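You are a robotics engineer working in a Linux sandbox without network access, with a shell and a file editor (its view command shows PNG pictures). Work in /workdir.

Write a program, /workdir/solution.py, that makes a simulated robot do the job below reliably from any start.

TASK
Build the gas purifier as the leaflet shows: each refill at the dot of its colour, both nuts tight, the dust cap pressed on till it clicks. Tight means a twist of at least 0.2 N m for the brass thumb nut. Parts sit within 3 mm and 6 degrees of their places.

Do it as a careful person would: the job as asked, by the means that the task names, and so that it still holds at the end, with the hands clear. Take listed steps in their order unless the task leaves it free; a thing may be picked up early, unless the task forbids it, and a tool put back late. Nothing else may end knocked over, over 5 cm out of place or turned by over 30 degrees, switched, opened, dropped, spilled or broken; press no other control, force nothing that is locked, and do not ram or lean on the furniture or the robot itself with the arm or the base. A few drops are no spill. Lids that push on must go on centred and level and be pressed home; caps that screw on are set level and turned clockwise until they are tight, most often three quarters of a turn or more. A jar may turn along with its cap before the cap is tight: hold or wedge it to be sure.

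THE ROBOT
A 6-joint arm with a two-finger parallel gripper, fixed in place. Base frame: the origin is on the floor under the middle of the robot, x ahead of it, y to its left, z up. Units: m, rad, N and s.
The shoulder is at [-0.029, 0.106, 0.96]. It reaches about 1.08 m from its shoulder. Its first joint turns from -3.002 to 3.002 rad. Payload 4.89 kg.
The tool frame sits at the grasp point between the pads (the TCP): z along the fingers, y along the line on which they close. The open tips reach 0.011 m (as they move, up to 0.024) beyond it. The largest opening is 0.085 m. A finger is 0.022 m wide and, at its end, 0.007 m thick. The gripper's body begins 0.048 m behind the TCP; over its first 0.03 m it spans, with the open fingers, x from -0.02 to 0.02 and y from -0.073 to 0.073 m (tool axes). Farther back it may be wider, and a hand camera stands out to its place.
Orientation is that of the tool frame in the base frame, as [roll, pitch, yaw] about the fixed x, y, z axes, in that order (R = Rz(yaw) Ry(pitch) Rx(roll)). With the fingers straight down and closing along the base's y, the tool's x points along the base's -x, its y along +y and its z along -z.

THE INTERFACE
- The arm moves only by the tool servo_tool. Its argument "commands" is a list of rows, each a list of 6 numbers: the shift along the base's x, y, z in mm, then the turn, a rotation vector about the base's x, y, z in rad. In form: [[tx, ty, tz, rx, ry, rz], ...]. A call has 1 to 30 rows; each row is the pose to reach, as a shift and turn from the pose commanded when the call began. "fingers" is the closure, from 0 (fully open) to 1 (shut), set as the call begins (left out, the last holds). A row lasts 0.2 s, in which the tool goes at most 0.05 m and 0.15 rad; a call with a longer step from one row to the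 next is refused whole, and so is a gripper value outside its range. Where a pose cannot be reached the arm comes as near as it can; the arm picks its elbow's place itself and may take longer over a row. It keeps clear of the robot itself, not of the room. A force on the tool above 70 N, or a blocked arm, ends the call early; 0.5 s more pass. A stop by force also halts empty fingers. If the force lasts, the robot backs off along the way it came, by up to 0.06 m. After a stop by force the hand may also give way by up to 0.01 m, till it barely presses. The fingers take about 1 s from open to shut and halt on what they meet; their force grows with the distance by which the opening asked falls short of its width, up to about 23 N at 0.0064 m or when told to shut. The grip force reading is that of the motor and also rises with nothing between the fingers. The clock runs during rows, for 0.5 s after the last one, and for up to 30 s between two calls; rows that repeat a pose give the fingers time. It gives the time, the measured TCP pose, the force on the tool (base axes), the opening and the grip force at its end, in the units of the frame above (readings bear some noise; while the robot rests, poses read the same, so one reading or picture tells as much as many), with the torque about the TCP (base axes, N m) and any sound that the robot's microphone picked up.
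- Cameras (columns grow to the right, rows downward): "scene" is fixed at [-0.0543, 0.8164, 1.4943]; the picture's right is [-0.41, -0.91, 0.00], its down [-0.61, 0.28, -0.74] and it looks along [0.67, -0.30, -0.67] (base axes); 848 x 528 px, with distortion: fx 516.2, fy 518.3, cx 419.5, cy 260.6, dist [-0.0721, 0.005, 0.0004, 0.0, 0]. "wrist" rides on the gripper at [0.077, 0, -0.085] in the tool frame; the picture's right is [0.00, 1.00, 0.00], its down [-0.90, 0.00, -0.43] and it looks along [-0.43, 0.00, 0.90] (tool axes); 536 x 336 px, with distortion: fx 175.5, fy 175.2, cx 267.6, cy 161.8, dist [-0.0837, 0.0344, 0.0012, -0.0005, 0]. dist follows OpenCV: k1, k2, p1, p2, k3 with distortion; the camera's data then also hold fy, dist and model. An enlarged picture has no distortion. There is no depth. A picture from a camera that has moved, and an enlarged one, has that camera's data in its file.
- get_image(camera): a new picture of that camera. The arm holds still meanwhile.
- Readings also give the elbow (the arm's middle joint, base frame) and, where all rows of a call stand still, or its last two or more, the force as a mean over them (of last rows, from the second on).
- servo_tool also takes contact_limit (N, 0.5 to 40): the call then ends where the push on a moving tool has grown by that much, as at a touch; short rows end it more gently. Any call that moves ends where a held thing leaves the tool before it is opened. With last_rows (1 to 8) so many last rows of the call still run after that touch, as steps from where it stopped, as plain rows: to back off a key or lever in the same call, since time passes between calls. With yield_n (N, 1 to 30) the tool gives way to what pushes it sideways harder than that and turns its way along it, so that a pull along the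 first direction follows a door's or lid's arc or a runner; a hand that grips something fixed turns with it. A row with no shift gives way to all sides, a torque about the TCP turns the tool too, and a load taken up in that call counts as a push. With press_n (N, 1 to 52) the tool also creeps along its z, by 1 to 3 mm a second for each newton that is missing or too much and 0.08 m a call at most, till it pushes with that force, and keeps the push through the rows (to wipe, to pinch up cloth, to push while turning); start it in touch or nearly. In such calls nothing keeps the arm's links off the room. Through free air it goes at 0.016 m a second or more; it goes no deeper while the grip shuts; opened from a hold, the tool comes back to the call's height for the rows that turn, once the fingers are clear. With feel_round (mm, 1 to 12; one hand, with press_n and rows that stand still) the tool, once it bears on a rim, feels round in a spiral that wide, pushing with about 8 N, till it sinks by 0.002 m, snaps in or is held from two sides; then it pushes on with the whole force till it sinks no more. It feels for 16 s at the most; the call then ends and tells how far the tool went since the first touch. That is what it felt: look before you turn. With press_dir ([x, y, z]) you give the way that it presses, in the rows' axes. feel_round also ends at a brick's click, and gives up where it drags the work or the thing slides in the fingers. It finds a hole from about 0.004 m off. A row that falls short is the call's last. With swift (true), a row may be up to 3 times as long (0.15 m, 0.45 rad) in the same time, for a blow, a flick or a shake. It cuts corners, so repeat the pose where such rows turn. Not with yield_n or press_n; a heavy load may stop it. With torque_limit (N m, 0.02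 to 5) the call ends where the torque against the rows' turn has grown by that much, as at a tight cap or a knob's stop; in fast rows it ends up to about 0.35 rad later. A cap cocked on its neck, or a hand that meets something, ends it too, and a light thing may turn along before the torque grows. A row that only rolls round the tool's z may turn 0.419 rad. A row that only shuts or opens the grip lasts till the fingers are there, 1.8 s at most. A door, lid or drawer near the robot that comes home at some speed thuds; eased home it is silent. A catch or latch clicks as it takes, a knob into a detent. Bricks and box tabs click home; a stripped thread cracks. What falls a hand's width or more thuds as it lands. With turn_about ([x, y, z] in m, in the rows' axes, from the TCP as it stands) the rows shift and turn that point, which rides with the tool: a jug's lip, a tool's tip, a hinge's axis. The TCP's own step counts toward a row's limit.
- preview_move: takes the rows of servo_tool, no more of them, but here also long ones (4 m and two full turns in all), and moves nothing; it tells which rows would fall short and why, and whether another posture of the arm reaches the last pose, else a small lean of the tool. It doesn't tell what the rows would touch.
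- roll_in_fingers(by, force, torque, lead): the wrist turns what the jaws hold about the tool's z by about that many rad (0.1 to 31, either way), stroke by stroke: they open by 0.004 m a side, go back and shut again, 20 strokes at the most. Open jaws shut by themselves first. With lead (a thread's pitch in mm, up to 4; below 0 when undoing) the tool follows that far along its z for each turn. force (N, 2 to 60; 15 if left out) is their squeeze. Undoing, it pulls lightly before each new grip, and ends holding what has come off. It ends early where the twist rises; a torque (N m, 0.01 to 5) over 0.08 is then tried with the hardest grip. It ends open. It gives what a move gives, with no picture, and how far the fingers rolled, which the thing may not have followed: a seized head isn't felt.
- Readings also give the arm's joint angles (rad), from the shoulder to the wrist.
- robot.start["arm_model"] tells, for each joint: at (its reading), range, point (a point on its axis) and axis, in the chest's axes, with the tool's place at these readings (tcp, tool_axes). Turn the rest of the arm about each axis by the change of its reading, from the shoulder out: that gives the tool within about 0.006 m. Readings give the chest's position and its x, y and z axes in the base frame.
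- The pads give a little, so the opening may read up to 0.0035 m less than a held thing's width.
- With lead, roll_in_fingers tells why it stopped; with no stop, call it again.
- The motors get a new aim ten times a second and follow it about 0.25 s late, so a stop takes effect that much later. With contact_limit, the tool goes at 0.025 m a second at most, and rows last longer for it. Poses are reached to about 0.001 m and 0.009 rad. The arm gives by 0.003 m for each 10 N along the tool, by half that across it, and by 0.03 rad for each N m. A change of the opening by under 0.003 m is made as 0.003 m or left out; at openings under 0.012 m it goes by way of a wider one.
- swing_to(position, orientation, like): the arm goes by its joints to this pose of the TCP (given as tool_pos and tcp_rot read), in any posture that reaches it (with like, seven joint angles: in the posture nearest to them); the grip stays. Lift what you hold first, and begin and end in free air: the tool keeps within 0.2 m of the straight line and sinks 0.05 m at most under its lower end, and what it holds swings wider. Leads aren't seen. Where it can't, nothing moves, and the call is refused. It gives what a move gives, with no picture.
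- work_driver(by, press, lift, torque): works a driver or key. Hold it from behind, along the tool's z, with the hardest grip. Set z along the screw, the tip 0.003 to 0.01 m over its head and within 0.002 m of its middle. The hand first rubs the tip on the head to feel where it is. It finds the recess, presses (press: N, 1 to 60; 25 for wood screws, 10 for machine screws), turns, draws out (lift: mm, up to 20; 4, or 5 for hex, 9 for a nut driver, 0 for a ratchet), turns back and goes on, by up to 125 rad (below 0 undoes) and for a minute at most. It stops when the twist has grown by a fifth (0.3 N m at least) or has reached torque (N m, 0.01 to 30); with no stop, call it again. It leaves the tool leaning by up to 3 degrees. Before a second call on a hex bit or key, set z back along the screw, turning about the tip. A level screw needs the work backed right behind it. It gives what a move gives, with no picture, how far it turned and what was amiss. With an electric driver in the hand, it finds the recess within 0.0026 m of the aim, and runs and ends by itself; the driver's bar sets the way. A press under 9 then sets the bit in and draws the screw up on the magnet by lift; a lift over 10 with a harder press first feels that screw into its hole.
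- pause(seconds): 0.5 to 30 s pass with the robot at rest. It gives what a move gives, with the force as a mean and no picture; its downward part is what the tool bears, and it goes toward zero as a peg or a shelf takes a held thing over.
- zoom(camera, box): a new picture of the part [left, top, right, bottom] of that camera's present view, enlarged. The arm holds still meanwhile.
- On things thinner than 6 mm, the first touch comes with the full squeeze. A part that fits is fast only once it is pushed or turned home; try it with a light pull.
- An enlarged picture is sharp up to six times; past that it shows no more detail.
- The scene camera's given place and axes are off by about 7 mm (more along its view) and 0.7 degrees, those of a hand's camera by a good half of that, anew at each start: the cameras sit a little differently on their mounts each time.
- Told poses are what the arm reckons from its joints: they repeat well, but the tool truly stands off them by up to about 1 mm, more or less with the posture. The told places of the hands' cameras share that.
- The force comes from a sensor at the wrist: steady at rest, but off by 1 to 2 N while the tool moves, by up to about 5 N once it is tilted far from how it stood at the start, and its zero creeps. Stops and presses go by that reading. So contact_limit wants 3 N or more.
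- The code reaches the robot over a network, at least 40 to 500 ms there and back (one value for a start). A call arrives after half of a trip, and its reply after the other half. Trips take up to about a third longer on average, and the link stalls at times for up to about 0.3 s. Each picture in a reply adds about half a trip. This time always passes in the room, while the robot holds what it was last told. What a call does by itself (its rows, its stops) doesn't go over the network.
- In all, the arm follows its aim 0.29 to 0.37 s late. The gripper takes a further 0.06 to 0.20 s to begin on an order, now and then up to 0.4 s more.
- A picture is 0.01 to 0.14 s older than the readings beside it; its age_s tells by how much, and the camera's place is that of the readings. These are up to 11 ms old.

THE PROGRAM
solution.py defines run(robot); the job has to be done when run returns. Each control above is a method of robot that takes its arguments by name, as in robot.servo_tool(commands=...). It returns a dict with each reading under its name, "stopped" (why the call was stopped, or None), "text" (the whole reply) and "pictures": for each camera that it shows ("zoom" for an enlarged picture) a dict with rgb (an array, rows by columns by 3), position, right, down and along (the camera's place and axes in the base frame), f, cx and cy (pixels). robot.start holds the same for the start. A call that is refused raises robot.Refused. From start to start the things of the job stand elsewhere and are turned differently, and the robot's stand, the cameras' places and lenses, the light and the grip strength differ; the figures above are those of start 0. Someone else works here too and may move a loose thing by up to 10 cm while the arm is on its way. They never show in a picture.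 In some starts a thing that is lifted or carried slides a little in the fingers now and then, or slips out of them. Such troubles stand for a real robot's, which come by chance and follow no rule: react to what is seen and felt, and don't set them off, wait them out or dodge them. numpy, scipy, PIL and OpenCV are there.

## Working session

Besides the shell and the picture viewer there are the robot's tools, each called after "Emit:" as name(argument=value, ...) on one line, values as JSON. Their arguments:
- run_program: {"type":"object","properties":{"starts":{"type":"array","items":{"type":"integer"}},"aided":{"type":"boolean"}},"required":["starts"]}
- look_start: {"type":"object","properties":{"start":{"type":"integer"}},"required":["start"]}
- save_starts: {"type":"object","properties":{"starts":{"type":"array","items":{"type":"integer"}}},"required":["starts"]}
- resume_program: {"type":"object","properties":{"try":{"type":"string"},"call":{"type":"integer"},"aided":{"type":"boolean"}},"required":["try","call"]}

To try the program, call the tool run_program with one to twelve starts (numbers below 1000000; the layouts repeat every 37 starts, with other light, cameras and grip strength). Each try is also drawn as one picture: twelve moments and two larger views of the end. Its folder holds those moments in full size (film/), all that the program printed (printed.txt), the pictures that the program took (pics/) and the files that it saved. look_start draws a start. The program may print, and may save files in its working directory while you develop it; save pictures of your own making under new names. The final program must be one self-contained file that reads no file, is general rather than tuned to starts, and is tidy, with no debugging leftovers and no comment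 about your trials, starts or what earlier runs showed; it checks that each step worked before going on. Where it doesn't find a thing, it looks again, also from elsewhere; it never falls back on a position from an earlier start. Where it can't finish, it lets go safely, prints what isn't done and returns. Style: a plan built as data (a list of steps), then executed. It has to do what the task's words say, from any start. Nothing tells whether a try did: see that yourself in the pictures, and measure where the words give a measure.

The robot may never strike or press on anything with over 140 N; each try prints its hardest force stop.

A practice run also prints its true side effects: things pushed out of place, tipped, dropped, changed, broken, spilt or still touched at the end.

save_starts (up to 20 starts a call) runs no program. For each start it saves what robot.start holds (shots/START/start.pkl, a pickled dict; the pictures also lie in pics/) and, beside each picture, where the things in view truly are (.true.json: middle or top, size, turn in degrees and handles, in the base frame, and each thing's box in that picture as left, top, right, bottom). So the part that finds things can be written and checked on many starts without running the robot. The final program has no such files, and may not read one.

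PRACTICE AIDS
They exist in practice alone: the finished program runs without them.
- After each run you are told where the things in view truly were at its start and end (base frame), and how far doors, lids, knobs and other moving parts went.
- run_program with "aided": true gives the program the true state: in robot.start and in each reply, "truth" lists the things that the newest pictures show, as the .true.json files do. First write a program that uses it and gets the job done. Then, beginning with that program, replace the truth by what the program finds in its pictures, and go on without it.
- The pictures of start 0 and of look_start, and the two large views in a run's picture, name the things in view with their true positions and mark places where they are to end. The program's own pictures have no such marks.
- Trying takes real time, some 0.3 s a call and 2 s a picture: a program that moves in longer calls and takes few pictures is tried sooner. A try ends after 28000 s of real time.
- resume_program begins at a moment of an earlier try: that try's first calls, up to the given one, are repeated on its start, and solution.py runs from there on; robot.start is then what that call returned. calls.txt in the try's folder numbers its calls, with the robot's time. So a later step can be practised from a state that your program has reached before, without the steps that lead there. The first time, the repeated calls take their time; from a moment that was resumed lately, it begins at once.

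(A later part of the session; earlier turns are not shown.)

```bash
cd /workdir; cat src/40_views.py src/45_fitting.py src/50_planning.py
```

```text
# ---------------------------------------------------------------------------------------------
# Pictures
# ---------------------------------------------------------------------------------------------

def camera_pose(picture):
    return frame(picture["position"], np.stack([picture[k] for k in ("right", "down", "along")], 1))


def pick_pixels(image, pixels):
    flat = np.ascontiguousarray(pixels.reshape(-1, 2), np.float32)
    rows = -(-len(flat) // 256)
    grid = np.resize(flat, (rows, 256, 2))
    values = cv2.remap(image, grid, None, cv2.INTER_LINEAR, borderMode=cv2.BORDER_REPLICATE)
    return values.reshape(rows * 256, -1)[:len(flat)].reshape(*pixels.shape[:-1], *image.shape[2:])


class View:
    """A picture without distortion, with the robot's pose at that time."""

    def __init__(self, camera, picture, tool, opening):
        self.camera, self.rgb, self.tool = camera, picture["rgb"], tool
        self.told, self.f = camera_pose(picture), picture["f"]
        if camera.name == "wrist":      # its place is taken from the tool's, by which the arm is steered
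            self.told[:3, 3] = tool[:3, 3] - self.told[:3, :3] @ inverse(camera.mount)[:3, 3]
        self.centre = np.array([picture["cx"], picture["cy"]])
        self.size = np.array(self.rgb.shape[1::-1])
        self.hand = hand_solids(round(opening / MM))
        self.tints = {}

    @property
    def pose(self):
        return self.told @ self.camera.pose

    @property
    def eye(self):
        return self.pose[:3, 3]

    def project(self, points):
        local = apply(inverse(self.pose), points)
        return self.centre + self.f * local[..., :2] / np.maximum(local[..., 2:], 1e-3)

    def rays(self, pixels):
        flat = (pixels - self.centre) / self.f
        return np.concatenate([flat, np.ones_like(flat[..., :1])], -1) @ self.pose[:3, :3].T

    def inside(self, pixels, border=1):
        return ((pixels >= border) & (pixels < self.size - 1 - border)).all(-1)

    def scale(self, point):
        """Pixels for each metre at that point."""
        return self.f / max(apply(inverse(self.pose), point)[2], 0.05)

    @cached_property
    def logs(self):
        return np.log(cv2.GaussianBlur(self.rgb.astype(np.float32), (0, 0), 0.8) + 12)

    @cached_property
    def colours(self):
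        """Lightness, redness and blueness, as logarithms and against the bench top."""
        red, green, blue = cv2.split(self.logs - self.camera.white.astype(np.float32))
        return green, red - green, blue - green

    def tint(self, rule):
        if rule not in self.tints:
            self.tints[rule] = rule(*self.colours).astype(np.float16)
        return self.tints[rule].astype(np.float32)

    @cached_property
    def clear(self):
        """1 where the fingers do not hide the bench."""
        mask = np.ones(self.rgb.shape[:2], np.uint8)
        for solid in self.hand[:FINGERS_AND_PALM]:
            corners = apply(self.tool, solid.corners)
            corners = corners[apply(inverse(self.pose), corners)[:, 2] > 5 * MM]
            if len(corners) > 2:
                hull = cv2.convexHull(np.clip(self.project(corners), -9999, 9999).astype(np.int32))
                cv2.fillConvexPoly(mask, hull, 0)
        return cv2.erode(mask, np.ones((9, 9), np.uint8))

    def shows(self, pixels):
        column, row = np.moveaxis(np.clip(pixels, 0, self.size - 1).astype(int), -1, 0)
        return self.inside(pixels) & (self.clear[row, column] > 0)


class Camera:
    """One of the two cameras. Its pose is how it truly sits against the place that it is told at."""

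    def __init__(self, arm, name):
        self.arm, self.name, self.lens = arm, name, arm.robot.start["pictures"][name]
        self.mount, self.size = camera_pose(self.lens), np.array(self.lens["rgb"].shape[1::-1])
        if name == "wrist":
            self.mount = inverse(arm.tool) @ self.mount
        self.pose = np.eye(4)
        self.balance(self.lens["rgb"])

    def balance(self, *pictures):
        """Takes the bright part of these pictures, which is the bench top, for white."""
        pixels = np.concatenate([rgb[::3, ::3].reshape(-1, 3) for rgb in pictures])
        self.white = np.log(np.median(pixels[pixels[:, 1] >= np.percentile(pixels[:, 1], 70)], 0) + 12.0)

    def shoot(self, points):
        """An enlarged picture that takes in the points."""
        told = self.arm.tool @ self.mount if self.name == "wrist" else self.mount
        local = apply(inverse(told @ self.pose), points)
        flat = local[:, :2] / np.maximum(local[:, 2:], 0.3 * norm(local)[:, None])
        square = np.minimum((flat ** 2).sum(1, keepdims=True), 2)
        flat *= 1 + self.lens["dist"][0] * square + self.lens["dist"][1] * square ** 2
        pixels = np.clip(flat * self.lens["f"] + [self.lens["cx"], self.lens["cy"]], 0, self.size)
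        low, high = pixels.min(0), pixels.max(0)
        return self.crop((low + high) / 2 / self.size, ((high - low) / self.size).max())

    def crop(self, middle, share):
        """An enlarged picture of that share of the field's width."""
        half = self.size * np.clip(share, 1 / 6, 0.98) / 2
        middle = np.clip(middle * self.size, half, self.size - half)
        box = np.rint(np.r_[middle - half, middle + half]).astype(int).tolist()
        return View(self, self.arm.robot.zoom(camera=self.name, box=box)["pictures"]["zoom"],
                    self.arm.tool, self.arm.opening)

    def tool_for(self, eye, side, tilt):
        """The tool's pose with the hand's camera at the eye and on that side, the fingers tilted away from it."""
        axes = axes_from(heading(side), -np.sin(tilt) * heading(side) - np.cos(tilt) * Z)
        return frame(eye - axes @ self.mount[:3, 3], axes)

# ---------------------------------------------------------------------------------------------
# Fitting a thing's edges to pictures
# ---------------------------------------------------------------------------------------------

@dataclass
class Edges:
    """Points on a thing's edges, and where a picture shows them."""
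    view: View
    thing: Thing
    points: np.ndarray
    normals: np.ndarray
    pixels: np.ndarray
    weights: np.ndarray

    def misses(self):
        shown = self.view.project(apply(self.thing.pose, self.points))
        return ((shown - self.pixels) * self.normals).sum(1)


def open_edges(view, thing, others):
    """The points and tangents of the thing's edges that nothing hides in this view."""
    eye = apply(inverse(thing.pose), view.eye)
    points, tangents = (np.concatenate(part) for part in zip(*thing.kind.edges(eye)))
    keep = view.inside(view.project(apply(thing.pose, points)), 4)
    blockers = [(thing.pose, thing.kind.solids, -0.15 * MM),
                (view.tool, view.hand[:FINGERS_AND_PALM], 1.5 * MM)]
    blockers += [(other.pose, other.kind.solids, 0.3 * MM) for other in others
                 if other is not thing and not other.kind.clear and other.near_line(thing, view.eye)]
    for pose, solids, margin in blockers:
        local, local_eye = apply(inverse(pose) @ thing.pose, points), apply(inverse(pose), view.eye)
        for solid in solids:
            keep &= ~solid.blocks(local, local_eye, margin)
    return points[keep], tangents[keep]


def find_edges(view, thing, reach, others=()):
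    """Looks across each edge of the thing, as far as the reach, for the step in the picture."""
    points, tangents = open_edges(view, thing, others)
    if len(points) < 4:
        return None
    pixels = view.project(apply(thing.pose, points))
    along = unit(view.project(apply(thing.pose, points + 0.1 * MM * tangents)) - pixels)
    normals = along[:, ::-1] * [1, -1]
    span = int(np.clip(reach * view.scale(thing.middle), 2, 40))
    steps = np.arange(-span - 2, span + 3.0)
    grid = (pixels[:, None, None] + steps[:, None, None] * normals[:, None, None]
            + np.arange(-3, 3.1, 1.5)[:, None] * along[:, None, None])
    profile = pick_pixels(view.logs, grid).mean(2) @ thing.kind.channels
    slope = norm(profile[:, 2:] - profile[:, :-2])
    inner, offsets = slope[:, 1:-1], steps[2:-2]
    peaks = (inner >= slope[:, :-2]) & (inner >= slope[:, 2:])
    best = np.argmax(peaks * np.minimum(inner, 0.25) * np.exp(-(offsets / span) ** 2), 1)
    row = np.arange(len(best))
    before, top, after = (slope[row, best + k] for k in range(3))
    offset = offsets[best] + np.clip((after - before) / (2 * (2 * top - before - after) + 1e-9), -1, 1)
    return Edges(view, thing, points, normals, pixels + offset[:, None] * normals,
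                 peaks[row, best] * ramp(top, 0.02, 0.12))


@dataclass
class Freedom:
    """How a pose may change in a fit: the spread of three shifts and of three turns about a point."""
    owner: object
    spread: tuple
    about: np.ndarray
    shift_axes: np.ndarray = field(default_factory=lambda: np.eye(3))
    turn_axes: np.ndarray = field(default_factory=lambda: np.eye(3))

    def __post_init__(self):
        self.first, self.free = self.owner.pose, np.flatnonzero(self.spread)

    def set(self, values):
        change = np.zeros(6)
        change[self.free] = values * np.take(self.spread, self.free)
        self.owner.pose = shifted(turned(self.first, turn(self.turn_axes @ change[3:]), self.about),
                                  self.shift_axes @ change[:3])


def solve(misses, freedoms, values, weigh, rounds=3):
    """Weighted least squares over the freedoms; their spreads hold what the data leave open."""
    cuts = np.cumsum([len(freedom.free) for freedom in freedoms])[:-1]

    def at(trial):
        for freedom, part in zip(freedoms, np.split(trial, cuts)):
            freedom.set(part)
        return misses()

    for _ in range(rounds):
        miss = at(values)
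        slopes = np.stack([(at(values + step) - miss) / 1e-3 for step in 1e-3 * np.eye(len(values))], 1)
        weighted = slopes.T * weigh(miss)
        values = values - np.linalg.solve(weighted @ slopes + np.eye(len(values)), weighted @ miss + values)
    at(values)
    return values


def fit(views, things, freedoms, reach, others=()):
    """Lays the things' edges on the pictures; returns the share of them that the pictures bear out."""
    values = np.zeros(sum(len(freedom.free) for freedom in freedoms))
    share = 0.0
    for span in (reach, reach, max(reach / 2, 0.8 * MM), max(reach / 4, 0.7 * MM), 0.6 * MM):
        found = [find_edges(view, thing, span, others) for view in views for thing in things]
        found = [edges for edges in found if edges]
        if not found:
            return 0.0
        weights = np.concatenate([edges.weights for edges in found])
        scales = np.concatenate([np.full(len(e.weights), e.view.scale(e.thing.middle)) for e in found])
        loose = np.maximum(0.4 * span * scales, 0.7)

        def misses():
            return np.concatenate([edges.misses() for edges in found])

        values = solve(misses, freedoms, values,
                       lambda miss: 0.3 * weights / (1 + (miss / loose) ** 2) ** 2 / loose ** 2)
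        share = float(np.mean(weights * (np.abs(misses()) < np.maximum(0.35 * MM * scales, 1.0))))
    return share



# ---------------------------------------------------------------------------------------------
# Choosing grips and ways
# ---------------------------------------------------------------------------------------------

FIELD_CORNER, FIELD_CELL = np.array([-87, -105, -222]) * MM, 3 * MM
PLAY = 5 * MM               # between each open finger and the part
AMPLE = 16 * MM             # more room than this is no better
CARRY_HEIGHT = 0.19         # above the bench top


@lru_cache(None)
def hand_field(opening_mm):
    points = FIELD_CORNER + FIELD_CELL * np.moveaxis(np.indices((74, 71, 94)), 0, -1)
    return np.min([solid.distance(points) for solid in hand_solids(opening_mm)], 0).astype(np.float32)


def hand_distance(opening, points):
    """The distance of points in the tool frame from the hand; exact up to 0.03 m."""
    cells = (points.reshape(-1, 3) - FIELD_CORNER) / FIELD_CELL
    field_ = hand_field(2 * round(opening / MM / 2))
    return ndimage.map_coordinates(field_, cells.T, order=1, mode="nearest").reshape(points.shape[:-1])


def open_width(kind):
    return kind.hold.width * MM + 2 * PLAY


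def top_grip(kind, tilt=0, higher=0, along=0):
    """The tool's pose in the part's frame, coming from its top; in degrees and mm."""
    hold = kind.hold
    axes = turn(tilt * DEG * Y) @ axes_from(X, -Z)
    pinch = np.array([along, 0, hold.pinch + higher]) * MM
    return frame(pinch - (fingertip(hold.width * MM) - hold.bite * MM) * axes[:, 2], axes)


def side_grip(kind, tilt, pinch, bite):
    """The tool's pose in the part's frame, with the pads' leading corners past its axis by the bite."""
    axes = turn(tilt * DEG * Y) @ axes_from(X, -Z)
    inward = np.sign(axes[0, 2]) * X
    corner = np.array([11 * MM * np.sign(np.round(axes[:, 0] @ inward, 3)), 0, fingertip(kind.hold.width * MM)])
    return frame(pinch * Z + bite * inward - axes @ corner, axes)


def top_grips(kind):
    """Grips from the part's top, each with its cost."""
    if not kind.round:
        return [(top_grip(kind, 0, higher, along), higher + abs(along) / 8)
                for higher in (0, 2.5, 4.5, 6.5) for along in (0, 15, -15, 30, -30)]
    return [(top_grip(kind, tilt, higher * kind.hold.bite), (tilt / 12) ** 2 + 7 * higher)
            for tilt in range(-kind.hold.tilt, kind.hold.tilt + 1, 5) for higher in (0, 0.6)]


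def side_grips(kind, tilts):
    """Grips across the part's side, each with its cost; the first tilt is the best."""
    deepest, length = min(kind.hold.width / 2 - 2.5, 12) * MM, (kind.body[2] - kind.body[1]) * MM
    return [(side_grip(kind, side * tilt, kind.centre[2] + along * length, share * deepest),
             abs(tilt - tilts[0]) / 15 + 4 * abs(along) + 4 * (1 - share))
            for tilt in tilts for side in (-1, 1) for along in (0, 0.2, -0.2) for share in (1, 0.55)]


def spins(kind, pose):
    """The poses that look the same as this one."""
    ends = [pose]
    if kind.either_end:
        ends.append(pose @ frame(kind.height * Z, turn(np.pi * X)))
    if not kind.round:
        return [end @ frame(axes=turn(angle * Z)) for end in ends for angle in (0, np.pi)]
    steep = abs(pose[2, 2]) > 0.85
    first = 0 if steep else bearing(pose[2, :3])
    angles = range(0, 360, 10) if steep else [side + roll for side in (0, 180) for roll in (0, 12, -12, 24, -24)]
    return [end @ frame(axes=turn((first + angle * DEG) * Z)) for end in ends for angle in angles]


@dataclass
class Carry:
    """One grip on a part, from where it is taken to where it is let go."""
    taken: np.ndarray
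    grip: np.ndarray
    left: np.ndarray


class Bench:
    """What stands on the bench, and which poses and ways that leaves free."""

    def __init__(self, linkage, top):
        self.linkage, self.top = linkage, top
        self.things = []
        self.clutter = self.boards = self.bare = np.zeros((0, 3))

    def add(self, thing):
        """Takes the thing in, and with it the points that were seen on it."""
        def apart(points, gap):
            return points[thing.kind.distance(apply(inverse(thing.pose), points)) > gap]

        self.things.append(thing)
        self.clutter, self.boards = apart(self.clutter, 13 * MM), apart(self.boards, 0)

    def forget(self, thing):
        self.things = [other for other in self.things if other is not thing]

    def obstacles(self, but=None):
        skins = [apply(thing.pose, thing.kind.skin) for thing in self.things if thing is not but]
        return KDTree(np.concatenate([self.clutter, self.boards, *skins]))

    def loose(self, kind):
        return [thing for thing in self.things if thing.kind is kind and not thing.built_in]

    def put_first(self, part):
        self.things.sort(key=lambda thing: thing is not part)

    def put_last(self, part):
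        self.things.sort(key=lambda thing: thing is part)

    def free_places(self, part, tilt=0):
        """Poses of the part, tilted so far, on a few roomy bare spots within easy reach and near it."""
        obstacles, spots, found = self.obstacles(part).data, self.bare, []
        gaps = KDTree(obstacles[obstacles[:, 2] > self.top + 1.5 * BOARD, :2]).query(spots[:, :2])[0]
        costs = (np.maximum(0.1 - gaps, 0) + 0.08 * norm(spots - part.middle)
                 + np.maximum(np.abs(norm((spots - self.linkage.root)[:, :2]) - 0.65) - 0.15, 0))
        for spot in spots[np.argsort(costs)]:
            if len(found) < 4 and all(norm(spot - other) > 0.08 for other in found):
                found.append(spot)
        yaws = range(-60, 61, 20) if tilt else range(0, 360, 20)        # a lying part's top points to the robot
        rows = np.array([(*spot[:2], 0, bearing(self.linkage.root - spot) + yaw * DEG, tilt * DEG)
                         for spot in found for yaw in yaws])
        poses = [frame(centre - axes @ part.kind.centre, axes)
                 for centre, axes in zip(*resting_poses(part.kind, rows.reshape(-1, 5), self.top))]
        return [same for pose in poses for same in spins(part.kind, pose)] if tilt else poses

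    def way_round(self, part):
        """A carry that stands the part upright on a bare spot or, failing that, lays it down there."""
        kind = part.kind
        if not kind.round:
            return self.best_carry(part, top_grips(kind), self.free_places(part))
        return (self.best_carry(part, top_grips(kind) + side_grips(kind, (45, 35, 55, 25, 62)), self.free_places(part))
                or self.best_carry(part, side_grips(kind, (90, 75, 105, 60, 120, 45, 135)), self.free_places(part, 90)))

    def room(self, tool, opening, obstacles, beneath=0.3 * MM):
        """The room that hand and arm have in this pose; what lies farther beneath the hand is no matter."""
        hand, posture = apply(tool, hand_corners(round(opening / MM))), self.linkage.solve(tool)
        low, high = hand.min(0) - [AMPLE, AMPLE, beneath], hand.max(0) + AMPLE
        if low[2] < self.top or not posture:
            return -1.0
        near = obstacles.data[obstacles.data[:, 2] > low[2]]
        near = near[((near > low) & (near < high)).all(1)]
        arm = obstacles.query(posture[2], distance_upper_bound=LINK_RADIUS + AMPLE)[0]
        return min(hand_distance(opening, apply(inverse(tool), near)).min(initial=AMPLE),
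                   np.minimum(arm, posture[2][:, 2] - self.top).min() - LINK_RADIUS)

    def strain(self, tool, opening, obstacles, rise, limit=np.inf):
        """How cramped it is to come to this pose and to leave it, along the fingers and upward."""
        ups = np.linspace(0, rise, int(rise / (22 * MM)) + 2)[:0:-1]
        way = [tool @ frame(-back * MM * Z) for back in (0, 15, 33, 52)]
        way += [shifted(start, up * Z) for start in [tool] + way[-1:] * int(tool[2, 2] > -0.99) for up in ups]
        worst = 0
        for pose in way:
            room = self.room(pose, opening, obstacles)
            worst = max(worst, 10 * (1 - room / AMPLE) ** 2)
            if room < 1.5 * MM or worst >= limit:
                return np.inf
        return worst

    def easiest(self, part, poses, grip, obstacles, limit=np.inf, liking=lambda tool: 0):
        """Of these poses of the part in that grip, the least awkward and its cost, if that is under the limit."""
        options = [(0.1 * posture[1] ** 2 + 30 * tool[2, 1] ** 2 + liking(tool), pose) for pose in poses
                   if (tool := pose @ grip)[2, 2] < -0.45 and (posture := self.linkage.solve(tool))]
        best = None, np.inf
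        for cost, pose in sorted(options, key=lambda pair: pair[0]):
            if cost < limit:
                rise = self.top + CARRY_HEIGHT - apply(pose, part.kind.corners)[:, 2].min()
                cost += self.strain(pose @ grip, open_width(part.kind), obstacles, rise, limit - cost)
            if cost < limit:
                best, limit = (pose, cost), cost
        return best

    def best_carry(self, part, grips, places, liking=lambda tool: 0):
        """The least awkward of the grips with which the part can be taken and left at one of the places."""
        obstacles, best, limit = self.obstacles(part), None, np.inf
        for grip, cost in sorted(grips, key=lambda pair: pair[1]):
            if cost >= limit:
                break
            if hand_distance(open_width(part.kind), apply(inverse(grip), part.kind.skin)).min() < 2 * MM:
                continue
            taken, taking = self.easiest(part, spins(part.kind, part.pose), grip, obstacles, limit - cost)
            if taken is not None:
                left, leaving = self.easiest(part, places, grip, obstacles, limit - cost - taking, liking)
                if left is not None:
                    best, limit = Carry(taken, grip, left), cost + taking + leaving
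                    best.cost = limit
        return best

    def route(self, start, end, opening, load=None, grip=None):
        """Waypoints up, across and down, as low as leaves room; the load rides in the grip."""
        obstacles = self.obstacles(load)

        def lifted(tool, height):
            points = apply(tool, hand_corners(round(opening / MM)))
            if load:
                points = np.concatenate([points, apply(tool @ inverse(grip), load.kind.corners)])
            return shifted(tool, max(self.top + height - points[:, 2].min(), 0) * Z)

        def room(tool):
            gaps = load.kind.distance(apply(grip @ inverse(tool), obstacles.data)) if load else [1]
            return min(self.room(tool, opening, obstacles, 10 * MM), np.min(gaps))

        tight = [(0, None)]
        for height in CARRY_HEIGHT + np.array([0, 0.04, 0.08, 0.13, -0.04]):
            a, b = lifted(start, height), lifted(end, height)
            middle = self.linkage.blend(a, b)[0](0.5)
            outward = unit((middle[:3, 3] - self.linkage.root) * [1, 1, 0])
            for way in [a, b], *([a, shifted(middle, by * outward), b] for by in (-0.08, -0.18, 0.12)):
                tight.append((min(map(room, self.linkage.rows(way, 25 * MM, 0.2))), way))
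                if tight[-1][0] > 10 * MM:
                    return way + [end]
        way = max(tight, key=lambda pair: pair[0])[1]
        if way is None:
            raise Trouble("there is no free way for the arm")
        return way + [end]
```

```bash
cd /workdir; cat src/55_depth.py src/60_finding.py src/62_search.py
```

```text
# ---------------------------------------------------------------------------------------------
# The lie of the bench: what stands about, and where it is bare
# ---------------------------------------------------------------------------------------------

STEREO_RANGE = 176          # pixels
BOARD = 8 * MM              # the thickness of the dark boards


class Chart:
    """A level grid of cells, about the origin of a frame on the bench top."""

    def __init__(self, pose, half, cell=2.5 * MM):
        self.size = (2 * np.array(half) / cell).astype(int)
        self.cell, self.pose = cell, pose @ frame([-half[0], -half[1], 0])

    def point(self, row, column, height=0.0):
        return apply(self.pose, np.stack([column * self.cell, row * self.cell, height + 0 * row], -1))

    def layers(self, views, image_of, height):
        """Each view's image as it falls on the grid at that height, and where it does."""
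        found = []
        for view in views:
            origin, across, down = apply(inverse(view.pose), self.point(*np.array([(0, 0, 1), (0, 1, 0)]), height))
            lens = np.array([[view.f, 0, view.centre[0]], [0, view.f, view.centre[1]], [0, 0, 1]])
            warp = lens @ np.stack([across - origin, down - origin, origin], 1)
            found.append([cv2.warpPerspective(image, warp, tuple(self.size), flags=cv2.WARP_INVERSE_MAP | 1)
                          for image in (image_of(view), view.clear.astype(np.float32))])
        return np.array(found).swapaxes(0, 1)

    def agreed(self, views, image_of, height):
        """What the views agree on at that height: their mean, less half their scatter."""
        values, shown = self.layers(views, image_of, height)
        count = shown.sum(0)
        mean = (values * shown).sum(0) / np.maximum(count, 1)
        scatter = np.sqrt(((values - mean) ** 2 * shown).sum(0) / np.maximum(count, 1))
        return (mean - 0.5 * scatter) * (count > min(len(views), 2) - 0.1)


def fine_detail(view):
    bright = np.exp(view.colours[0])
    return bright - cv2.GaussianBlur(bright, (0, 0), 4)


def stereo(left, right):
    """Points on the patterned surfaces that two views from side by side agree on."""
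    baseline = right.eye - left.eye
    axes = axes_from(baseline, unit(cross(baseline, left.pose[:3, 1])))
    column, row = np.meshgrid(np.arange(left.size[0] + STEREO_RANGE), np.arange(left.size[1]))
    flat = (np.stack([column - STEREO_RANGE, row], -1) - left.centre) / left.f
    rays = np.concatenate([flat, np.ones_like(flat[..., :1])], -1) @ axes.T
    details, shown = [], []
    for view in left, right:
        pixels = view.project(view.eye + rays)
        shown.append(view.shows(pixels))
        details.append(pick_pixels(fine_detail(view), pixels) * shown[-1])
    matcher = cv2.StereoSGBM_create(16, STEREO_RANGE - 16, 7, 400, 3200, 1, 63, 15, 60, 1)
    shift = matcher.compute(*(np.clip(128 + 500 * detail, 0, 255).astype(np.uint8) for detail in details)) / 16
    patterned = cv2.blur(np.abs(cv2.Sobel(details[0], -1, 1, 0)), (7, 7)) > 0.05
    good = (shift > 16) & patterned & shown[0] & shown[1][row, np.maximum(column - shift, 0).astype(int)]
    return left.eye + rays[good] * (left.f * norm(baseline) / shift[good])[:, None]


def find_clutter(views, zone):
    """Points on all that stands up from the bench, where two pairs in a row of views agree."""
    cell, corner, shape = 6 * MM, np.array([-0.72, -0.3, 16 * MM]), (240, 130, 46)
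    filled, backed = np.zeros(shape, bool), np.zeros(shape, np.uint8)
    for left, right in zip(views, views[1:]):
        cells = np.floor((apply(inverse(zone), stereo(left, right)) - corner) / cell).astype(int)
        counts = np.zeros(shape, np.uint16)
        np.add.at(counts, tuple(cells[((cells >= 0) & (cells < shape)).all(1)].T), 1)
        filled |= counts > 2
        backed += ndimage.binary_dilation(counts > 2)
    labels = ndimage.label(filled & (backed > 1), np.ones((3, 3, 3)))[0]
    solid = (labels > 0) & (np.bincount(labels.ravel())[labels] >= 8)
    return apply(zone, corner + (np.argwhere(solid) + 0.5) * cell)


def find_boards(views, chart):
    """Points on the tops of the dark boards."""
    dark = chart.agreed(views, lambda view: ramp(view.colours[0], -0.45, -0.6), BOARD) > 0.6
    rows, columns = np.nonzero(ndimage.binary_opening(dark, iterations=3)[::2, ::2])
    return chart.point(2 * rows, 2 * columns, BOARD)


def find_bare(views, chart):
    """Points on the bench top around which the views show nothing but its speckle."""
    details, shown = chart.layers(views, fine_detail, 0)
    lights = chart.layers(views, lambda view: view.colours[0], 0)[0]
    bare = np.zeros(details.shape[1:], bool)
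    for k in range(len(views) - 1):
        a, b = details[k:k + 2]
        ab, aa, bb = (cv2.GaussianBlur(product, (0, 0), 3) for product in (a * b, a * a, b * b))
        bare |= ((ab > 0.25 * (aa + bb)) & (aa < 0.05 ** 2) & (shown[k:k + 2].min(0) > 0.9)
                 & (lights[k:k + 2].min(0) > -0.45))
    width = ndimage.distance_transform_edt(np.pad(ndimage.binary_closing(bare, iterations=3), 1))[1:-1, 1:-1]
    rows, columns = np.nonzero(width[::4, ::4] * chart.cell > 35 * MM)
    return chart.point(4 * rows, 4 * columns)


# ---------------------------------------------------------------------------------------------
# Finding things in pictures
# ---------------------------------------------------------------------------------------------

def blobs(view, rule):
    """The middles of the patches of a tint."""
    _, _, sizes, middles = cv2.connectedComponentsWithStats((view.tint(rule) > 0.4).astype(np.uint8))
    return middles[1:][sizes[1:, cv2.CC_STAT_AREA] >= 10]


def dots_shown(view, pose):
    """How plainly the view shows each of the base's three dots, from 0 to 1."""
    rings = np.stack([circle(np.zeros(3), radius * MM, 12)[0] for radius in (3.5, 10.5)])
    pixels = view.project(apply(pose, DOTS[:, None, None] + rings))
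    images = view.tint(BLUE), view.tint(GREEN), -view.colours[0] / 0.7
    steps = [np.subtract(*np.median(pick_pixels(image, dot), 1)) for image, dot in zip(images, pixels)]
    return np.clip(steps, 0, 1) * view.shows(pixels[:, 0]).all(1)


def sight_base(view):
    """The base's pose by its row of dots, whose spacing tells how far off they are; None if not in view."""
    best, found = 0.4, None
    for blue in view.rays(blobs(view, BLUE)):
        for green in view.rays(blobs(view, GREEN)):
            if max(blue[2], green[2]) > -0.2:
                continue
            step = green / -green[2] - blue / -blue[2]
            drop = norm(DOTS[1] - DOTS[0]) / (norm(step) + 1e-9)
            pose = frame(view.eye + drop * green / -green[2] - DOTS[1], axes_from(step, Z))
            if 0.6 < pose[2, 3] < 0.9 and dots_shown(view, pose).min() > best:
                best, found = dots_shown(view, pose).min(), pose
    return found


def outline(kind, centres, axes, eye):
    """Points a little inside and a little outside the tinted body's outline, for many poses at once."""
    radius, half = kind.body[0] * MM, (kind.body[2] - kind.body[1]) / 2 * MM
    sight = unit(centres - eye)
    side = unit(cross(axes, sight) + 1e-6)
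    along = cross(sight, side)
    angle = np.linspace(0, 2 * np.pi, 14, False) + np.pi / 14
    rungs = np.linspace(-0.8, 0.8, int(half / (9 * MM)))
    cos = np.r_[np.cos(angle), 0 * rungs, 0 * rungs][:, None]
    sin = np.r_[np.sin(angle), np.ones_like(rungs), -np.ones_like(rungs)][:, None]
    ends = np.r_[np.sign(np.cos(angle)), rungs, rungs][:, None]
    squash = np.abs((axes * sight).sum(1))[:, None, None] * kind.round
    spine = centres[:, None] + half * ends * axes[:, None]
    border = spine + radius * (squash * cos * along[:, None] + sin * side[:, None])
    outward = unit(cos * along[:, None] + squash * sin * side[:, None] + (cos == 0) * sin * side[:, None])
    inside = [border - 2.5 * MM * outward]
    if kind is not RING:
        inside.append(0.5 * inside[0] + 0.5 * (0.3 * centres[:, None] + 0.7 * spine))
    return np.concatenate(inside, 1), border + 3 * MM * outward - kind.skirt * MM * (ends == -1) * axes[:, None]


def contrast(kind, views, centres, axes):
    """By how much the tint inside the outline exceeds that around it, as a mean over the views."""
    total, count = np.zeros(len(centres)), np.zeros(len(centres))
    for view in views:
        means, weight = [], 1
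        for points in outline(kind, centres, axes, view.eye):
            pixels = view.project(points)
            shown = view.shows(pixels)
            means.append((pick_pixels(view.tint(kind.tint), pixels) * shown).sum(1) / (shown.sum(1) + 1e-6))
            weight = weight * ramp(shown.mean(1), 0.3, 0.9)
        total, count = total + weight * (means[0] - means[1]), count + weight
    return total / np.maximum(count, min(len(views), 2) * 0.6)


def resting_poses(kind, values, top):
    """Centres and axes for rows of (x, y, height of the lowest point, heading, tilt)."""
    axes = Rotation.from_euler("yz", values[:, [4, 3]]).as_matrix()
    sunk = (axes[:, 2] @ (kind.corners - kind.centre).T).min(1)
    return np.c_[values[:, :2], top + values[:, 2] - sunk], axes


def climb(kind, views, start, spread, top, highest):
    """Hill climbing on the contrast, by random tries that gather where the best ones lay."""
    chance, mean, shape = np.random.default_rng(0), np.array(start, float), np.diag(spread)
    for _ in range(3 * np.count_nonzero(spread) - 3):
        tries = mean + chance.normal(size=(70, len(shape))) @ shape
        tries[:, 2] = np.clip(tries[:, 2], 0, highest)
        centres, axes = resting_poses(kind, tries, top)
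        scores = contrast(kind, views, centres, axes @ kind.axis)
        best = np.argsort(-scores)[:10]
        shape = np.r_[0.55 * shape, 0.27 * (tries[best] - mean)]
        mean = tries[best].mean(0)
    centres, axes = resting_poses(kind, mean[None], top)
    return scores[best].mean(), frame(centres[0] - axes[0] @ kind.centre, axes[0])


def guesses(kind, views, seed, top, highest):
    """Poses near the seed that explain the tint: (contrast, pose, whether it rests flat)."""
    reach = 0.2 * min(kind.extent, 60 * MM) + 2 * MM

    def search(tilt, leeway, ceiling, headings):
        starts = np.array([(*seed[:2], ceiling / 2, yaw * DEG, tilt * DEG) for yaw in headings])
        centres, axes = resting_poses(kind, starts, top)
        start = starts[np.argmax(contrast(kind, views, centres, axes @ kind.axis))]
        swivel = 0 if len(headings) == 1 else 0.2 if kind.round else 0.06
        spread = (reach, reach, ceiling / 3, swivel, leeway)
        return *climb(kind, views, start, spread, top, ceiling), not leeway

    around, low = range(0, 360, 15), highest - 8 * MM
    if not kind.round:
        return [search(0, 0.02, highest, around)]
    found = [search(0, 0, highest, [0])]
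    if found[0][0] < 0.85:
        found += [search(90, 0, low, around), search(60 if kind.height > 0.05 else 35, 0.3, low, around)]
    for score, pose, flat in found[1:]:
        over = turned(pose, turn(np.pi * pose[:3, 1]), apply(pose, kind.centre))
        if not kind.either_end and apply(over, kind.corners)[:, 2].min() > top - 4 * MM:
            found.append((score, over, flat))
    return found


def seeds(kind, views, chart, highest):
    """Points where the views agree on a patch of the kind's tint, the plainest first."""
    radius = kind.body[0] * MM
    heights = np.arange(min(radius, kind.centre[2]), kind.centre[2] + highest, 12 * MM)
    maps = []
    for height in heights:
        agreed = chart.agreed(views, lambda view: view.tint(kind.tint), height)
        width = (radius if kind.round else 3 * radius) / chart.cell
        maps.append(cv2.GaussianBlur(agreed, (0, 0), 0.7 * width) - cv2.GaussianBlur(agreed, (0, 0), 1.6 * width))
    best, level = np.max(maps, 0), np.argmax(maps, 0)
    rows, columns = np.nonzero((best == ndimage.maximum_filter(best, int(2 * width) + 1)) & (best > 0.03))
    order = np.argsort(-best[rows, columns])
    return chart.point(rows, columns, heights[level[rows, columns]])[order]


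def sharpen(thing, views, others, flat, shift=3 * MM, lift=3 * MM, tilt=0.08):
    """Fits a thing's edges; returns the share of them that is borne out. Flat things keep their tilt."""
    if not thing.kind.round:
        turns, axes = (tilt / 4, tilt / 4, 0.04), thing.pose[:3, :3]
    elif flat:
        turns, axes = (0, 0, tilt * (abs(thing.pose[2, 2]) < 0.5)), np.eye(3)
    else:
        turns, axes = (tilt, tilt, 0), thing.pose[:3, :3]
    freedom = Freedom(thing, (shift, shift, lift, *turns), thing.middle, turn_axes=axes)
    return fit(views, [thing], [freedom], 2.5 * MM, others)


def overlap(a, b):
    return a.kind.distance(apply(inverse(a.pose) @ b.pose, 0.7 * b.kind.skin + 0.3 * b.kind.middle)).min() < 0


def rate(thing, views):
    kind = thing.kind
    return contrast(kind, views, apply(thing.pose, kind.centre)[None], (thing.pose[:3, :3] @ kind.axis)[None])[0]


def identify(kind, views, seed, known, top, highest):
    """The likeliest thing of the kind near the seed, and how sure it is: contrast and edges, up to 1 each."""
    options = guesses(kind, views, seed, top, highest)
    least = max(0.25, max(option[0] for option in options) - 0.2)
    best = (0.0, None)
    for score, pose, flat in options:
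        if score >= least:
            thing = Thing(kind, pose)
            share = sharpen(thing, views, known, flat)
            sunk = max(top - thing.corners[:, 2].min() - 2 * MM, 0)
            sureness = rate(thing, views) + share - 0.15 * (kind.round and not flat) - 30 * sunk
            thing.note = (round(score, 2), round(share, 2), flat)
            best = max(best, (sureness, thing), key=lambda pair: pair[0])
    return best


def find_parts(kind, count, views, chart, known, highest=18 * MM):
    """Things of the kind that are none of the known ones, the surest first, with how sure they are."""
    found = []
    fresh = [seed for seed in seeds(kind, views, chart, highest)
             if all(thing.kind.distance(apply(inverse(thing.pose), seed)) > 4 * MM for thing in known)]
    for seed in fresh[:count + 4]:
        near = [view for view in views if view.shows(view.project(seed))]
        sureness, thing = identify(kind, near, seed, known, chart.pose[2, 3], highest)
        if sureness > 0.7 and not any(overlap(other, thing) for other in known):
            rivals = [pair for pair in found if overlap(pair[1], thing)]
            if all(sureness > pair[0] for pair in rivals):
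                found = [pair for pair in found if pair not in rivals] + [(sureness, thing)]
        if sum(pair[0] > 1.3 for pair in found) >= count:
            break
    return sorted(found, key=lambda pair: -pair[0])
```

```bash
cd /workdir; cat src/65_scout.py; cat src/dev_log.py src/dev_ckpt.py src/dev_run.py dev.sh seq.py
```

```text
# ---------------------------------------------------------------------------------------------
# Looking over the bench
# ---------------------------------------------------------------------------------------------

STOCK = ((BAR, 1), (RING, 3), (CAP, 1), (NUT, 2), (FRIT, 3), *((kind, 1) for kind in REFILLS), (HEAD, 3), (SLEEVE, 3))
SWEEP_HEIGHT, LOOK_HEIGHT = 0.42, 0.30
NEAR, FAR = 25 * MM, 130 * MM       # how far around its last place a thing is sought


def padded(points, by):
    return np.concatenate([points + by * step for step in (X, -X, Y, -Y)])


class Scout:
    """Finds the base and the parts, and takes the arm about among them."""

    def __init__(self, robot):
        self.robot, self.arm = robot, Arm(robot)
        self.wrist, self.scene = Camera(self.arm, "wrist"), Camera(self.arm, "scene")
        self.bench = self.base = None
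        self.load = self.grip = None        # the part in the fingers, and the tool's pose in its frame

    def go(self, *way, **options):
        stopped = self.arm.move(*way, **options)
        if stopped:
            raise Trouble(stopped)

    def travel(self, tool, opening=None):
        self.go(*self.bench.route(self.arm.tool, tool, max(self.arm.opening, opening or 0), self.load, self.grip),
                opening=opening)

    def zone(self, point):
        """A frame at the point whose y leads away from the robot."""
        return frame(point, axes_from(cross(point - self.arm.linkage.root, Z), Z))

    def station(self, zone, eye, tilt):
        """The tool's pose with its camera at a place in the zone, on the robot's side."""
        return self.wrist.tool_for(apply(zone, eye), bearing(-zone[:3, 1]), tilt)

    def rise_to(self, tool):
        """Goes to a pose high over the bench, and never lower on the way than it is."""
        self.go(shifted(self.arm.tool, max(tool[2, 3] - self.arm.tool[2, 3], 0) * Z), tool, rest=2)

    def sightings(self):
        """Pictures in which to seek the base: the scene camera's, then the hand's from along the bench."""
        tiles = [np.array([x, y]) for y in (0.5, 0.75, 0.25) for x in (0.5, 0.25, 0.75)]
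        yield self.scene.crop(tiles[0], 1)
        for tile in tiles:
            yield self.scene.crop(tile, 0.5)
        root = self.arm.linkage.root
        ahead = bearing(apply(self.scene.mount, Z) - root)
        for aside in (0, 25, -25, 50, -50):
            zone = self.zone(root + 0.7 * heading(ahead + aside * DEG))
            self.rise_to(self.station(zone, (0, -0.08, 0.22), 0))
            for tile in tiles[0], tiles[6]:
                view = self.wrist.crop(tile, 0.5)
                self.wrist.balance(view.rgb)
                yield view

    def calibrate(self, base):
        """Finds how the hand's camera sits and just where the base stands; tells whether five views agree on it."""
        self.base, self.wrist.pose, dot = base, np.eye(4), apply(base.pose, DOTS[1])
        home = bearing(self.arm.linkage.root - dot)
        tools = [frame(dot + 0.24 * Z, axes_from(heading(home + side * DEG), -Z)) for side in (110, 0, -110)]
        for side, lean in (home - 60 * DEG, 40 * DEG), (home + 40 * DEG, -2 * DEG):
            eye = dot + 0.36 * (np.sin(lean) * heading(side) + np.cos(lean) * Z)
            tools.append(self.wrist.tool_for(eye, side, lean - 25 * DEG))
        self.rise_to(tools[0])
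        view = self.wrist.shoot(padded(apply(base.pose, DOTS), 0.09))
        self.wrist.balance(view.rgb)
        pose = sight_base(view)
        log("first", pose is not None, view=view)
        base.pose = base.pose if pose is None else pose
        views = []
        for tool in tools:
            self.go(tool, rest=2)
            views.append(self.wrist.shoot(padded(apply(base.pose, DOTS), 25 * MM)))
            log("calview", view=views[-1])
        seen = [(view, view.project(apply(pose, DOTS[:2])))
                for view, pose in zip(views, map(sight_base, views)) if pose is not None]
        if len(seen) < 2:
            return False

        def freedoms():
            return [Freedom(self.wrist, (0.005,) * 3 + (0.01,) * 3, np.zeros(3)),
                    Freedom(base, (0.02, 0.02, 0.02, 0, 0, 0.1), base.middle)]

        solve(lambda: np.concatenate([(view.project(apply(base.pose, DOTS[:2])) - at).ravel() for view, at in seen]),
              freedoms(), np.zeros(10), lambda miss: 1 / (1 + (miss / 5) ** 2), 6)
        share = fit(views, [base], freedoms(), 1.5 * MM)
        log("cal", share, base.pose[2, 3] / MM, self.wrist.pose[:3, 3] / MM, turn_vector(self.wrist.pose[:3, :3]) / MM, view=views[0], things=[base])
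        return share > 0.7

    def sweep(self, highest=18 * MM):
        """Looks along the bench in two rows, and maps what stands on it and all the loose parts."""
        bench, near, far = self.bench, [], []
        zone = self.zone(np.r_[self.base.middle[:2], bench.top])
        self.rise_to(self.station(zone, (-0.4, -0.16, SWEEP_HEIGHT), 0))
        for along in np.linspace(-0.4, 0.4, 5):
            self.go(self.station(zone, (along, -0.16, SWEEP_HEIGHT), 0))
            near.append(self.wrist.crop(np.array([0.5, 0.31]), 0.6))
            log("near", view=near[-1])
        for along in np.linspace(0.44, -0.44, 9):
            self.go(self.station(zone, (along, -0.06, SWEEP_HEIGHT), 18 * DEG))
            far.append(self.wrist.crop(np.array([0.5, 0.38]), 0.55))
            log("far", view=far[-1])
        views, chart = near + far, Chart(zone, (0.62, 0.33))
        self.wrist.balance(*(view.rgb for view in views))
        bench.clutter, bench.boards, bench.bare = find_clutter(far, zone), find_boards(views, chart), find_bare(views, chart)
        fixed, bench.things = [thing for thing in bench.things if thing.built_in], []
        for thing in fixed:
            bench.add(thing)
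        for kind, count in STOCK:
            count -= sum(thing.kind is kind for thing in fixed)
            for sureness, thing in find_parts(kind, count, views, chart, bench.things, highest)[:count]:
                log("found", kind.name, sureness, thing.middle / MM, np.arccos(thing.pose[2, 2]) / DEG)
                bench.add(thing)
        bench.things.sort(key=lambda thing: (not thing.upright, norm(thing.middle - bench.linkage.root)))

    def survey(self):
        for view in self.sightings():
            pose = sight_base(view)
            log("sight", pose is not None, view=view)
            if pose is not None and self.calibrate(Thing(BASE, pose, built_in=True)):
                self.bench = Bench(self.arm.linkage, self.base.pose[2, 3])
                self.bench.add(self.base)
                return self.sweep()
        raise Trouble("the base is nowhere to be seen")

    def see_base(self, margin=15 * MM):
        """Takes up where the base stands now, with all that is built on it; tells whether its dots were seen."""
        before = self.base.pose
        view = self.wrist.shoot(padded(apply(before, DOTS), margin))
        if self.load:
            self.load.pose = self.arm.tool @ inverse(self.grip)
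        for pose in before, sight_base(view):
            if pose is None:
                continue
            ray = view.eye - apply(pose, DOTS[1])
            base = Thing(BASE, shifted(pose, ray * (self.bench.top - pose[2, 3]) / ray[2]))
            freedom = Freedom(base, (3 * MM, 3 * MM, 0.5 * MM, 0, 0, 0.03), base.middle)
            share = fit([view], [base], [freedom], 2.5 * MM, [t for t in self.bench.things if t is not self.base])
            log("base", share, dots_shown(view, base.pose), (inverse(before) @ base.pose)[:3, 3] / MM, bearing((inverse(before) @ base.pose)[:3, 0]) / MM, view=view, things=[base])
            if share > 0.6 and np.median(dots_shown(view, base.pose)) > 0.4:
                for thing in self.bench.things:
                    if thing.built_in:
                        thing.pose = base.pose @ inverse(before) @ thing.pose
                return True
        return False

    def follow_base(self):
        """Makes sure of the base; where it is not seen from here, looks from higher up and from other sides."""
        if self.see_base():
            return
        dot = apply(self.base.pose, DOTS[1])
        for aside in (0, 50, -50, 110, -110):
            side = bearing(-self.base.pose[:3, 1]) + aside * DEG
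            tool = self.wrist.tool_for(dot + 0.44 * Z + 0.1 * heading(side), side, 0)
            if self.bench.room(tool, self.arm.opening, self.bench.obstacles(self.load), AMPLE) >= AMPLE:
                self.travel(tool)
                if self.see_base(FAR) and self.see_base():
                    return
        raise Trouble("the base is not to be seen")

    def look_round(self, points):
        """Three pictures of the points, from well apart."""
        middle, views, obstacles = points.mean(0), [], self.bench.obstacles()
        zone = self.zone(np.r_[middle[:2], self.bench.top])
        first = np.sign(apply(inverse(zone), self.arm.tool[:3, 3])[0]) or 1
        for aside, back in (0.11 * first, 0.02), (0, 0.17), (-0.11 * first, 0.02):
            height = max(LOOK_HEIGHT, middle[2] - self.bench.top + 0.2)
            tools = (self.station(zone, (aside, -back - more, height + up),
                                  max(np.arctan((back + more) / (height + up)) - 12 * DEG, 0))
                     for up in (0, 0.08) for more in (0, 0.05, -0.05, 0.1, -0.1, 0.15, 0.2))
            tool = next((t for t in tools if self.bench.room(t, FULL_OPENING, obstacles, AMPLE) >= AMPLE), None)
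            if tool is not None:
                self.travel(tool, FULL_OPENING)
                views.append(self.wrist.shoot(points))
                log("round", view=views[-1])
        return views

    def seek(self, part, margin):
        """The part as it is now seen within the margin of its place on the map, which it replaces; or None."""
        kind, bench, radius = part.kind, self.bench, part.kind.extent + margin
        views = self.look_round(padded(part.corners, margin))
        bench.forget(part)
        low = part.corners[:, 2].min()
        floor = low - 9 * MM if margin == NEAR and low > bench.top + 20 * MM else bench.top
        chart = Chart(frame(np.r_[part.middle[:2], floor]), (radius, radius))
        for sureness, thing in (find_parts(kind, 1, views, chart, bench.things) if len(views) > 1 else []):
            log("seek", kind.name, sureness, thing.note, (thing.middle - part.middle) / MM, (thing.corners[:, 2].min() - bench.top) / MM, np.arccos(thing.pose[2, 2]) / DEG, view=views[1], things=[thing])
            bench.add(thing)
            bench.put_first(thing)
            return thing
        log("seek", kind.name, "not found")
        return None

    def locate(self, kind, doubts):
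        """A loose part of the kind, freshly seen from close by. The more doubts, the wider the first look."""
        for highest in (18 * MM, 36 * MM, None):
            for known in self.bench.loose(kind) if doubts < 2 else []:
                part = None if doubts else self.seek(known, NEAR)
                if not part and (part := self.seek(known, FAR)):
                    part = self.seek(part, NEAR)
                if part:
                    return part
            if highest:
                self.sweep(36 * MM if doubts > 2 else highest)
                doubts = 0
        raise Trouble(f"no loose {kind.name} is to be seen")


import pickle, time
LOG=[]; TRUTH={}; SHOW=True; ROBOT=[None]; VIEWS=[]
_shoot=Camera.crop
def _logged(self,*a):
    v=_shoot(self,*a); v.index=len(VIEWS)
    VIEWS.append(dict(name=self.name,tool=v.tool,opening=self.arm.opening,position=v.told[:3,3],right=v.told[:3,0],down=v.told[:3,1],along=v.told[:3,2],f=v.f,cx=v.centre[0],cy=v.centre[1]))
    return v
Camera.crop=_logged
LOGF=[None]
def log(tag,*a,view=None,things=(),only=True):
    if not only: return
    def f(x):
        if isinstance(x,np.ndarray): return '['+' '.join('%.2f'%y for y in x.ravel())+']'
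        return '%.2f'%x if isinstance(x,(float,np.floating)) else str(x).replace('\n',' | ')
    if LOGF[0] is None: LOGF[0]=open('log.txt','w')
    t=ROBOT[0].arm.reply['t'] if ROBOT[0] else 0
    LOGF[0].write('%6.1f %s%s %s\n'%(t,tag,'' if view is None else '#%d'%view.index,' '.join(map(f,a)))); LOGF[0].flush()
    if view is not None: LOG.append(dict(tag=tag,view=view.index,cam=view.camera.pose,things=[(t.kind.name,t.pose) for t in things],all=[(t.kind.name,t.pose) for t in ROBOT[0].bench.things] if ROBOT[0] and ROBOT[0].bench else []))
def dump(robot):
    pickle.dump(dict(log=LOG,views=VIEWS,truth=TRUTH,start=robot.start,white=ROBOT[0].wrist.white),open('log.pkl','wb'))


import base64, zlib, copy, io
CALLS=[0]
class Counted:
    def __init__(s,robot,start): s._r=robot; s.start=start; s.Refused=robot.Refused
    def __getattr__(s,n):
        f=getattr(s._r,n)
        def g(**k):
            r=f(**k); CALLS[0]+=1; return r
        return g
KINDS={k.name:k for k in [*[v for v in list(globals().values()) if isinstance(v,Kind)],*REFILLS]}
class P(pickle.Pickler):
    def persistent_id(s,o): return ('kind',o.name) if isinstance(o,Kind) else None
class U(pickle.Unpickler):
    def persistent_load(s,p): return KINDS[p[1]]
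def pack(B,extra):
    st=dict(B.robot.start); st['pictures']={k:dict(v,rgb=v['rgb'].shape) for k,v in st['pictures'].items()}; st.pop('truth',None)
    b=B.bench; ids={id(t):i for i,t in enumerate(b.things)}
    D=dict(start=st,cam=B.wrist.pose,white=B.wrist.white,top=b.top,things=[(t.kind,dict((k,v) for k,v in t.__dict__.items() if k!='kind')) for t in b.things],base=ids[id(B.base)],
           maps=[m.astype(np.float32) for m in (b.clutter,b.boards,b.bare)],reply={k:v for k,v in B.arm.reply.items() if k not in('pictures','truth')},calls=CALLS[0],extra=extra)
    f=io.BytesIO(); P(f).dump(D); return zlib.compress(f.getvalue())
def checkpoint(B,k):
    open('ck%02d_call%d.bin'%(k,CALLS[0]),'wb').write(pack(B,k))
def restore(robot,blob):
    D=U(io.BytesIO(zlib.decompress(base64.b64decode(blob)))).load(); st=D['start']
    for v in st['pictures'].values(): v['rgb']=np.full(v['rgb'],128,np.uint8)
    B=Builder(Counted(robot,st)); B.wrist.pose,B.wrist.white=D['cam'],D['white']; B.arm.read(D['reply']); CALLS[0]=D['calls']
    b=B.bench=Bench(B.arm.linkage,D['top']); b.clutter,b.boards,b.bare=[m.astype(float) for m in D['maps']]
    for kind,d in D['things']:
        t=Thing(kind,d['pose']); t.__dict__.update(d); b.things.append(t)
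    B.base=b.things[D['base']]
    return B,D['extra']
STATE=None; ONLY=None

def run(robot):
    import traceback
    first=0
    if STATE: B,first=restore(robot,STATE)
    else: B=Builder(Counted(robot,robot.start))
    ROBOT[0]=B
    try:
        if not STATE: B.survey()
        for k,step in enumerate(PLAN):
            if k<first or (ONLY and k not in ONLY): continue
            log('STEP',k,step.title,'call',CALLS[0]); checkpoint(B,k)
            B.carry_out(step)
        checkpoint(B,k+1); log('DONE'); print('all done')
    except Exception as e:
        traceback.print_exc(); log('ERROR',repr(e))
    try: B.withdraw()
    except Exception as e: log('ERROR',repr(e))
    dump(B.robot)
#!/bin/bash
# dev.sh [RUNDIR STEP|-] [ONLY python expr] [runfile]
cd /workdir; : > /tmp/dev_state.py
if [ -n "$1" ] && [ "$1" != "-" ]; then f=$(ls runs/$1/ck$(printf %02d $2)_*); echo "STATE='$(base64 -w0 $f)'" >> /tmp/dev_state.py; echo $f; fi
[ -n "$3" ] && echo "ONLY=$3" >> /tmp/dev_state.py
./build.sh src/dev_log.py src/dev_ckpt.py /tmp/dev_state.py ${4:-src/dev_run.py}
# seq.py RUN lo hi [cols] : all logged views in order, with overlays
exec(open('/workdir/off.py').read())
ims=[]; a=sys.argv[1:]; cols=4
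while a:
    R=Run(a[0]); lo,hi=int(a[1]),int(a[2]); a=a[3:]; last={}
    for e in R.log:
        if lo<=e['view']<=hi and (e['things'] or e['view'] not in last): last[e['view']]=e
    for k,e in sorted(last.items()):
        v=R.view(k); im=cv2.resize(draw(v,[Thing(kind_of(n),p) for n,p in e['things']]),(480,300),interpolation=cv2.INTER_AREA); cv2.putText(im,'%d %s#%d'%(R.n,e['tag'],k),(3,18),0,.6,(0,0,255),2); ims.append(im)
mont(ims,cols,'v/a.png')
```

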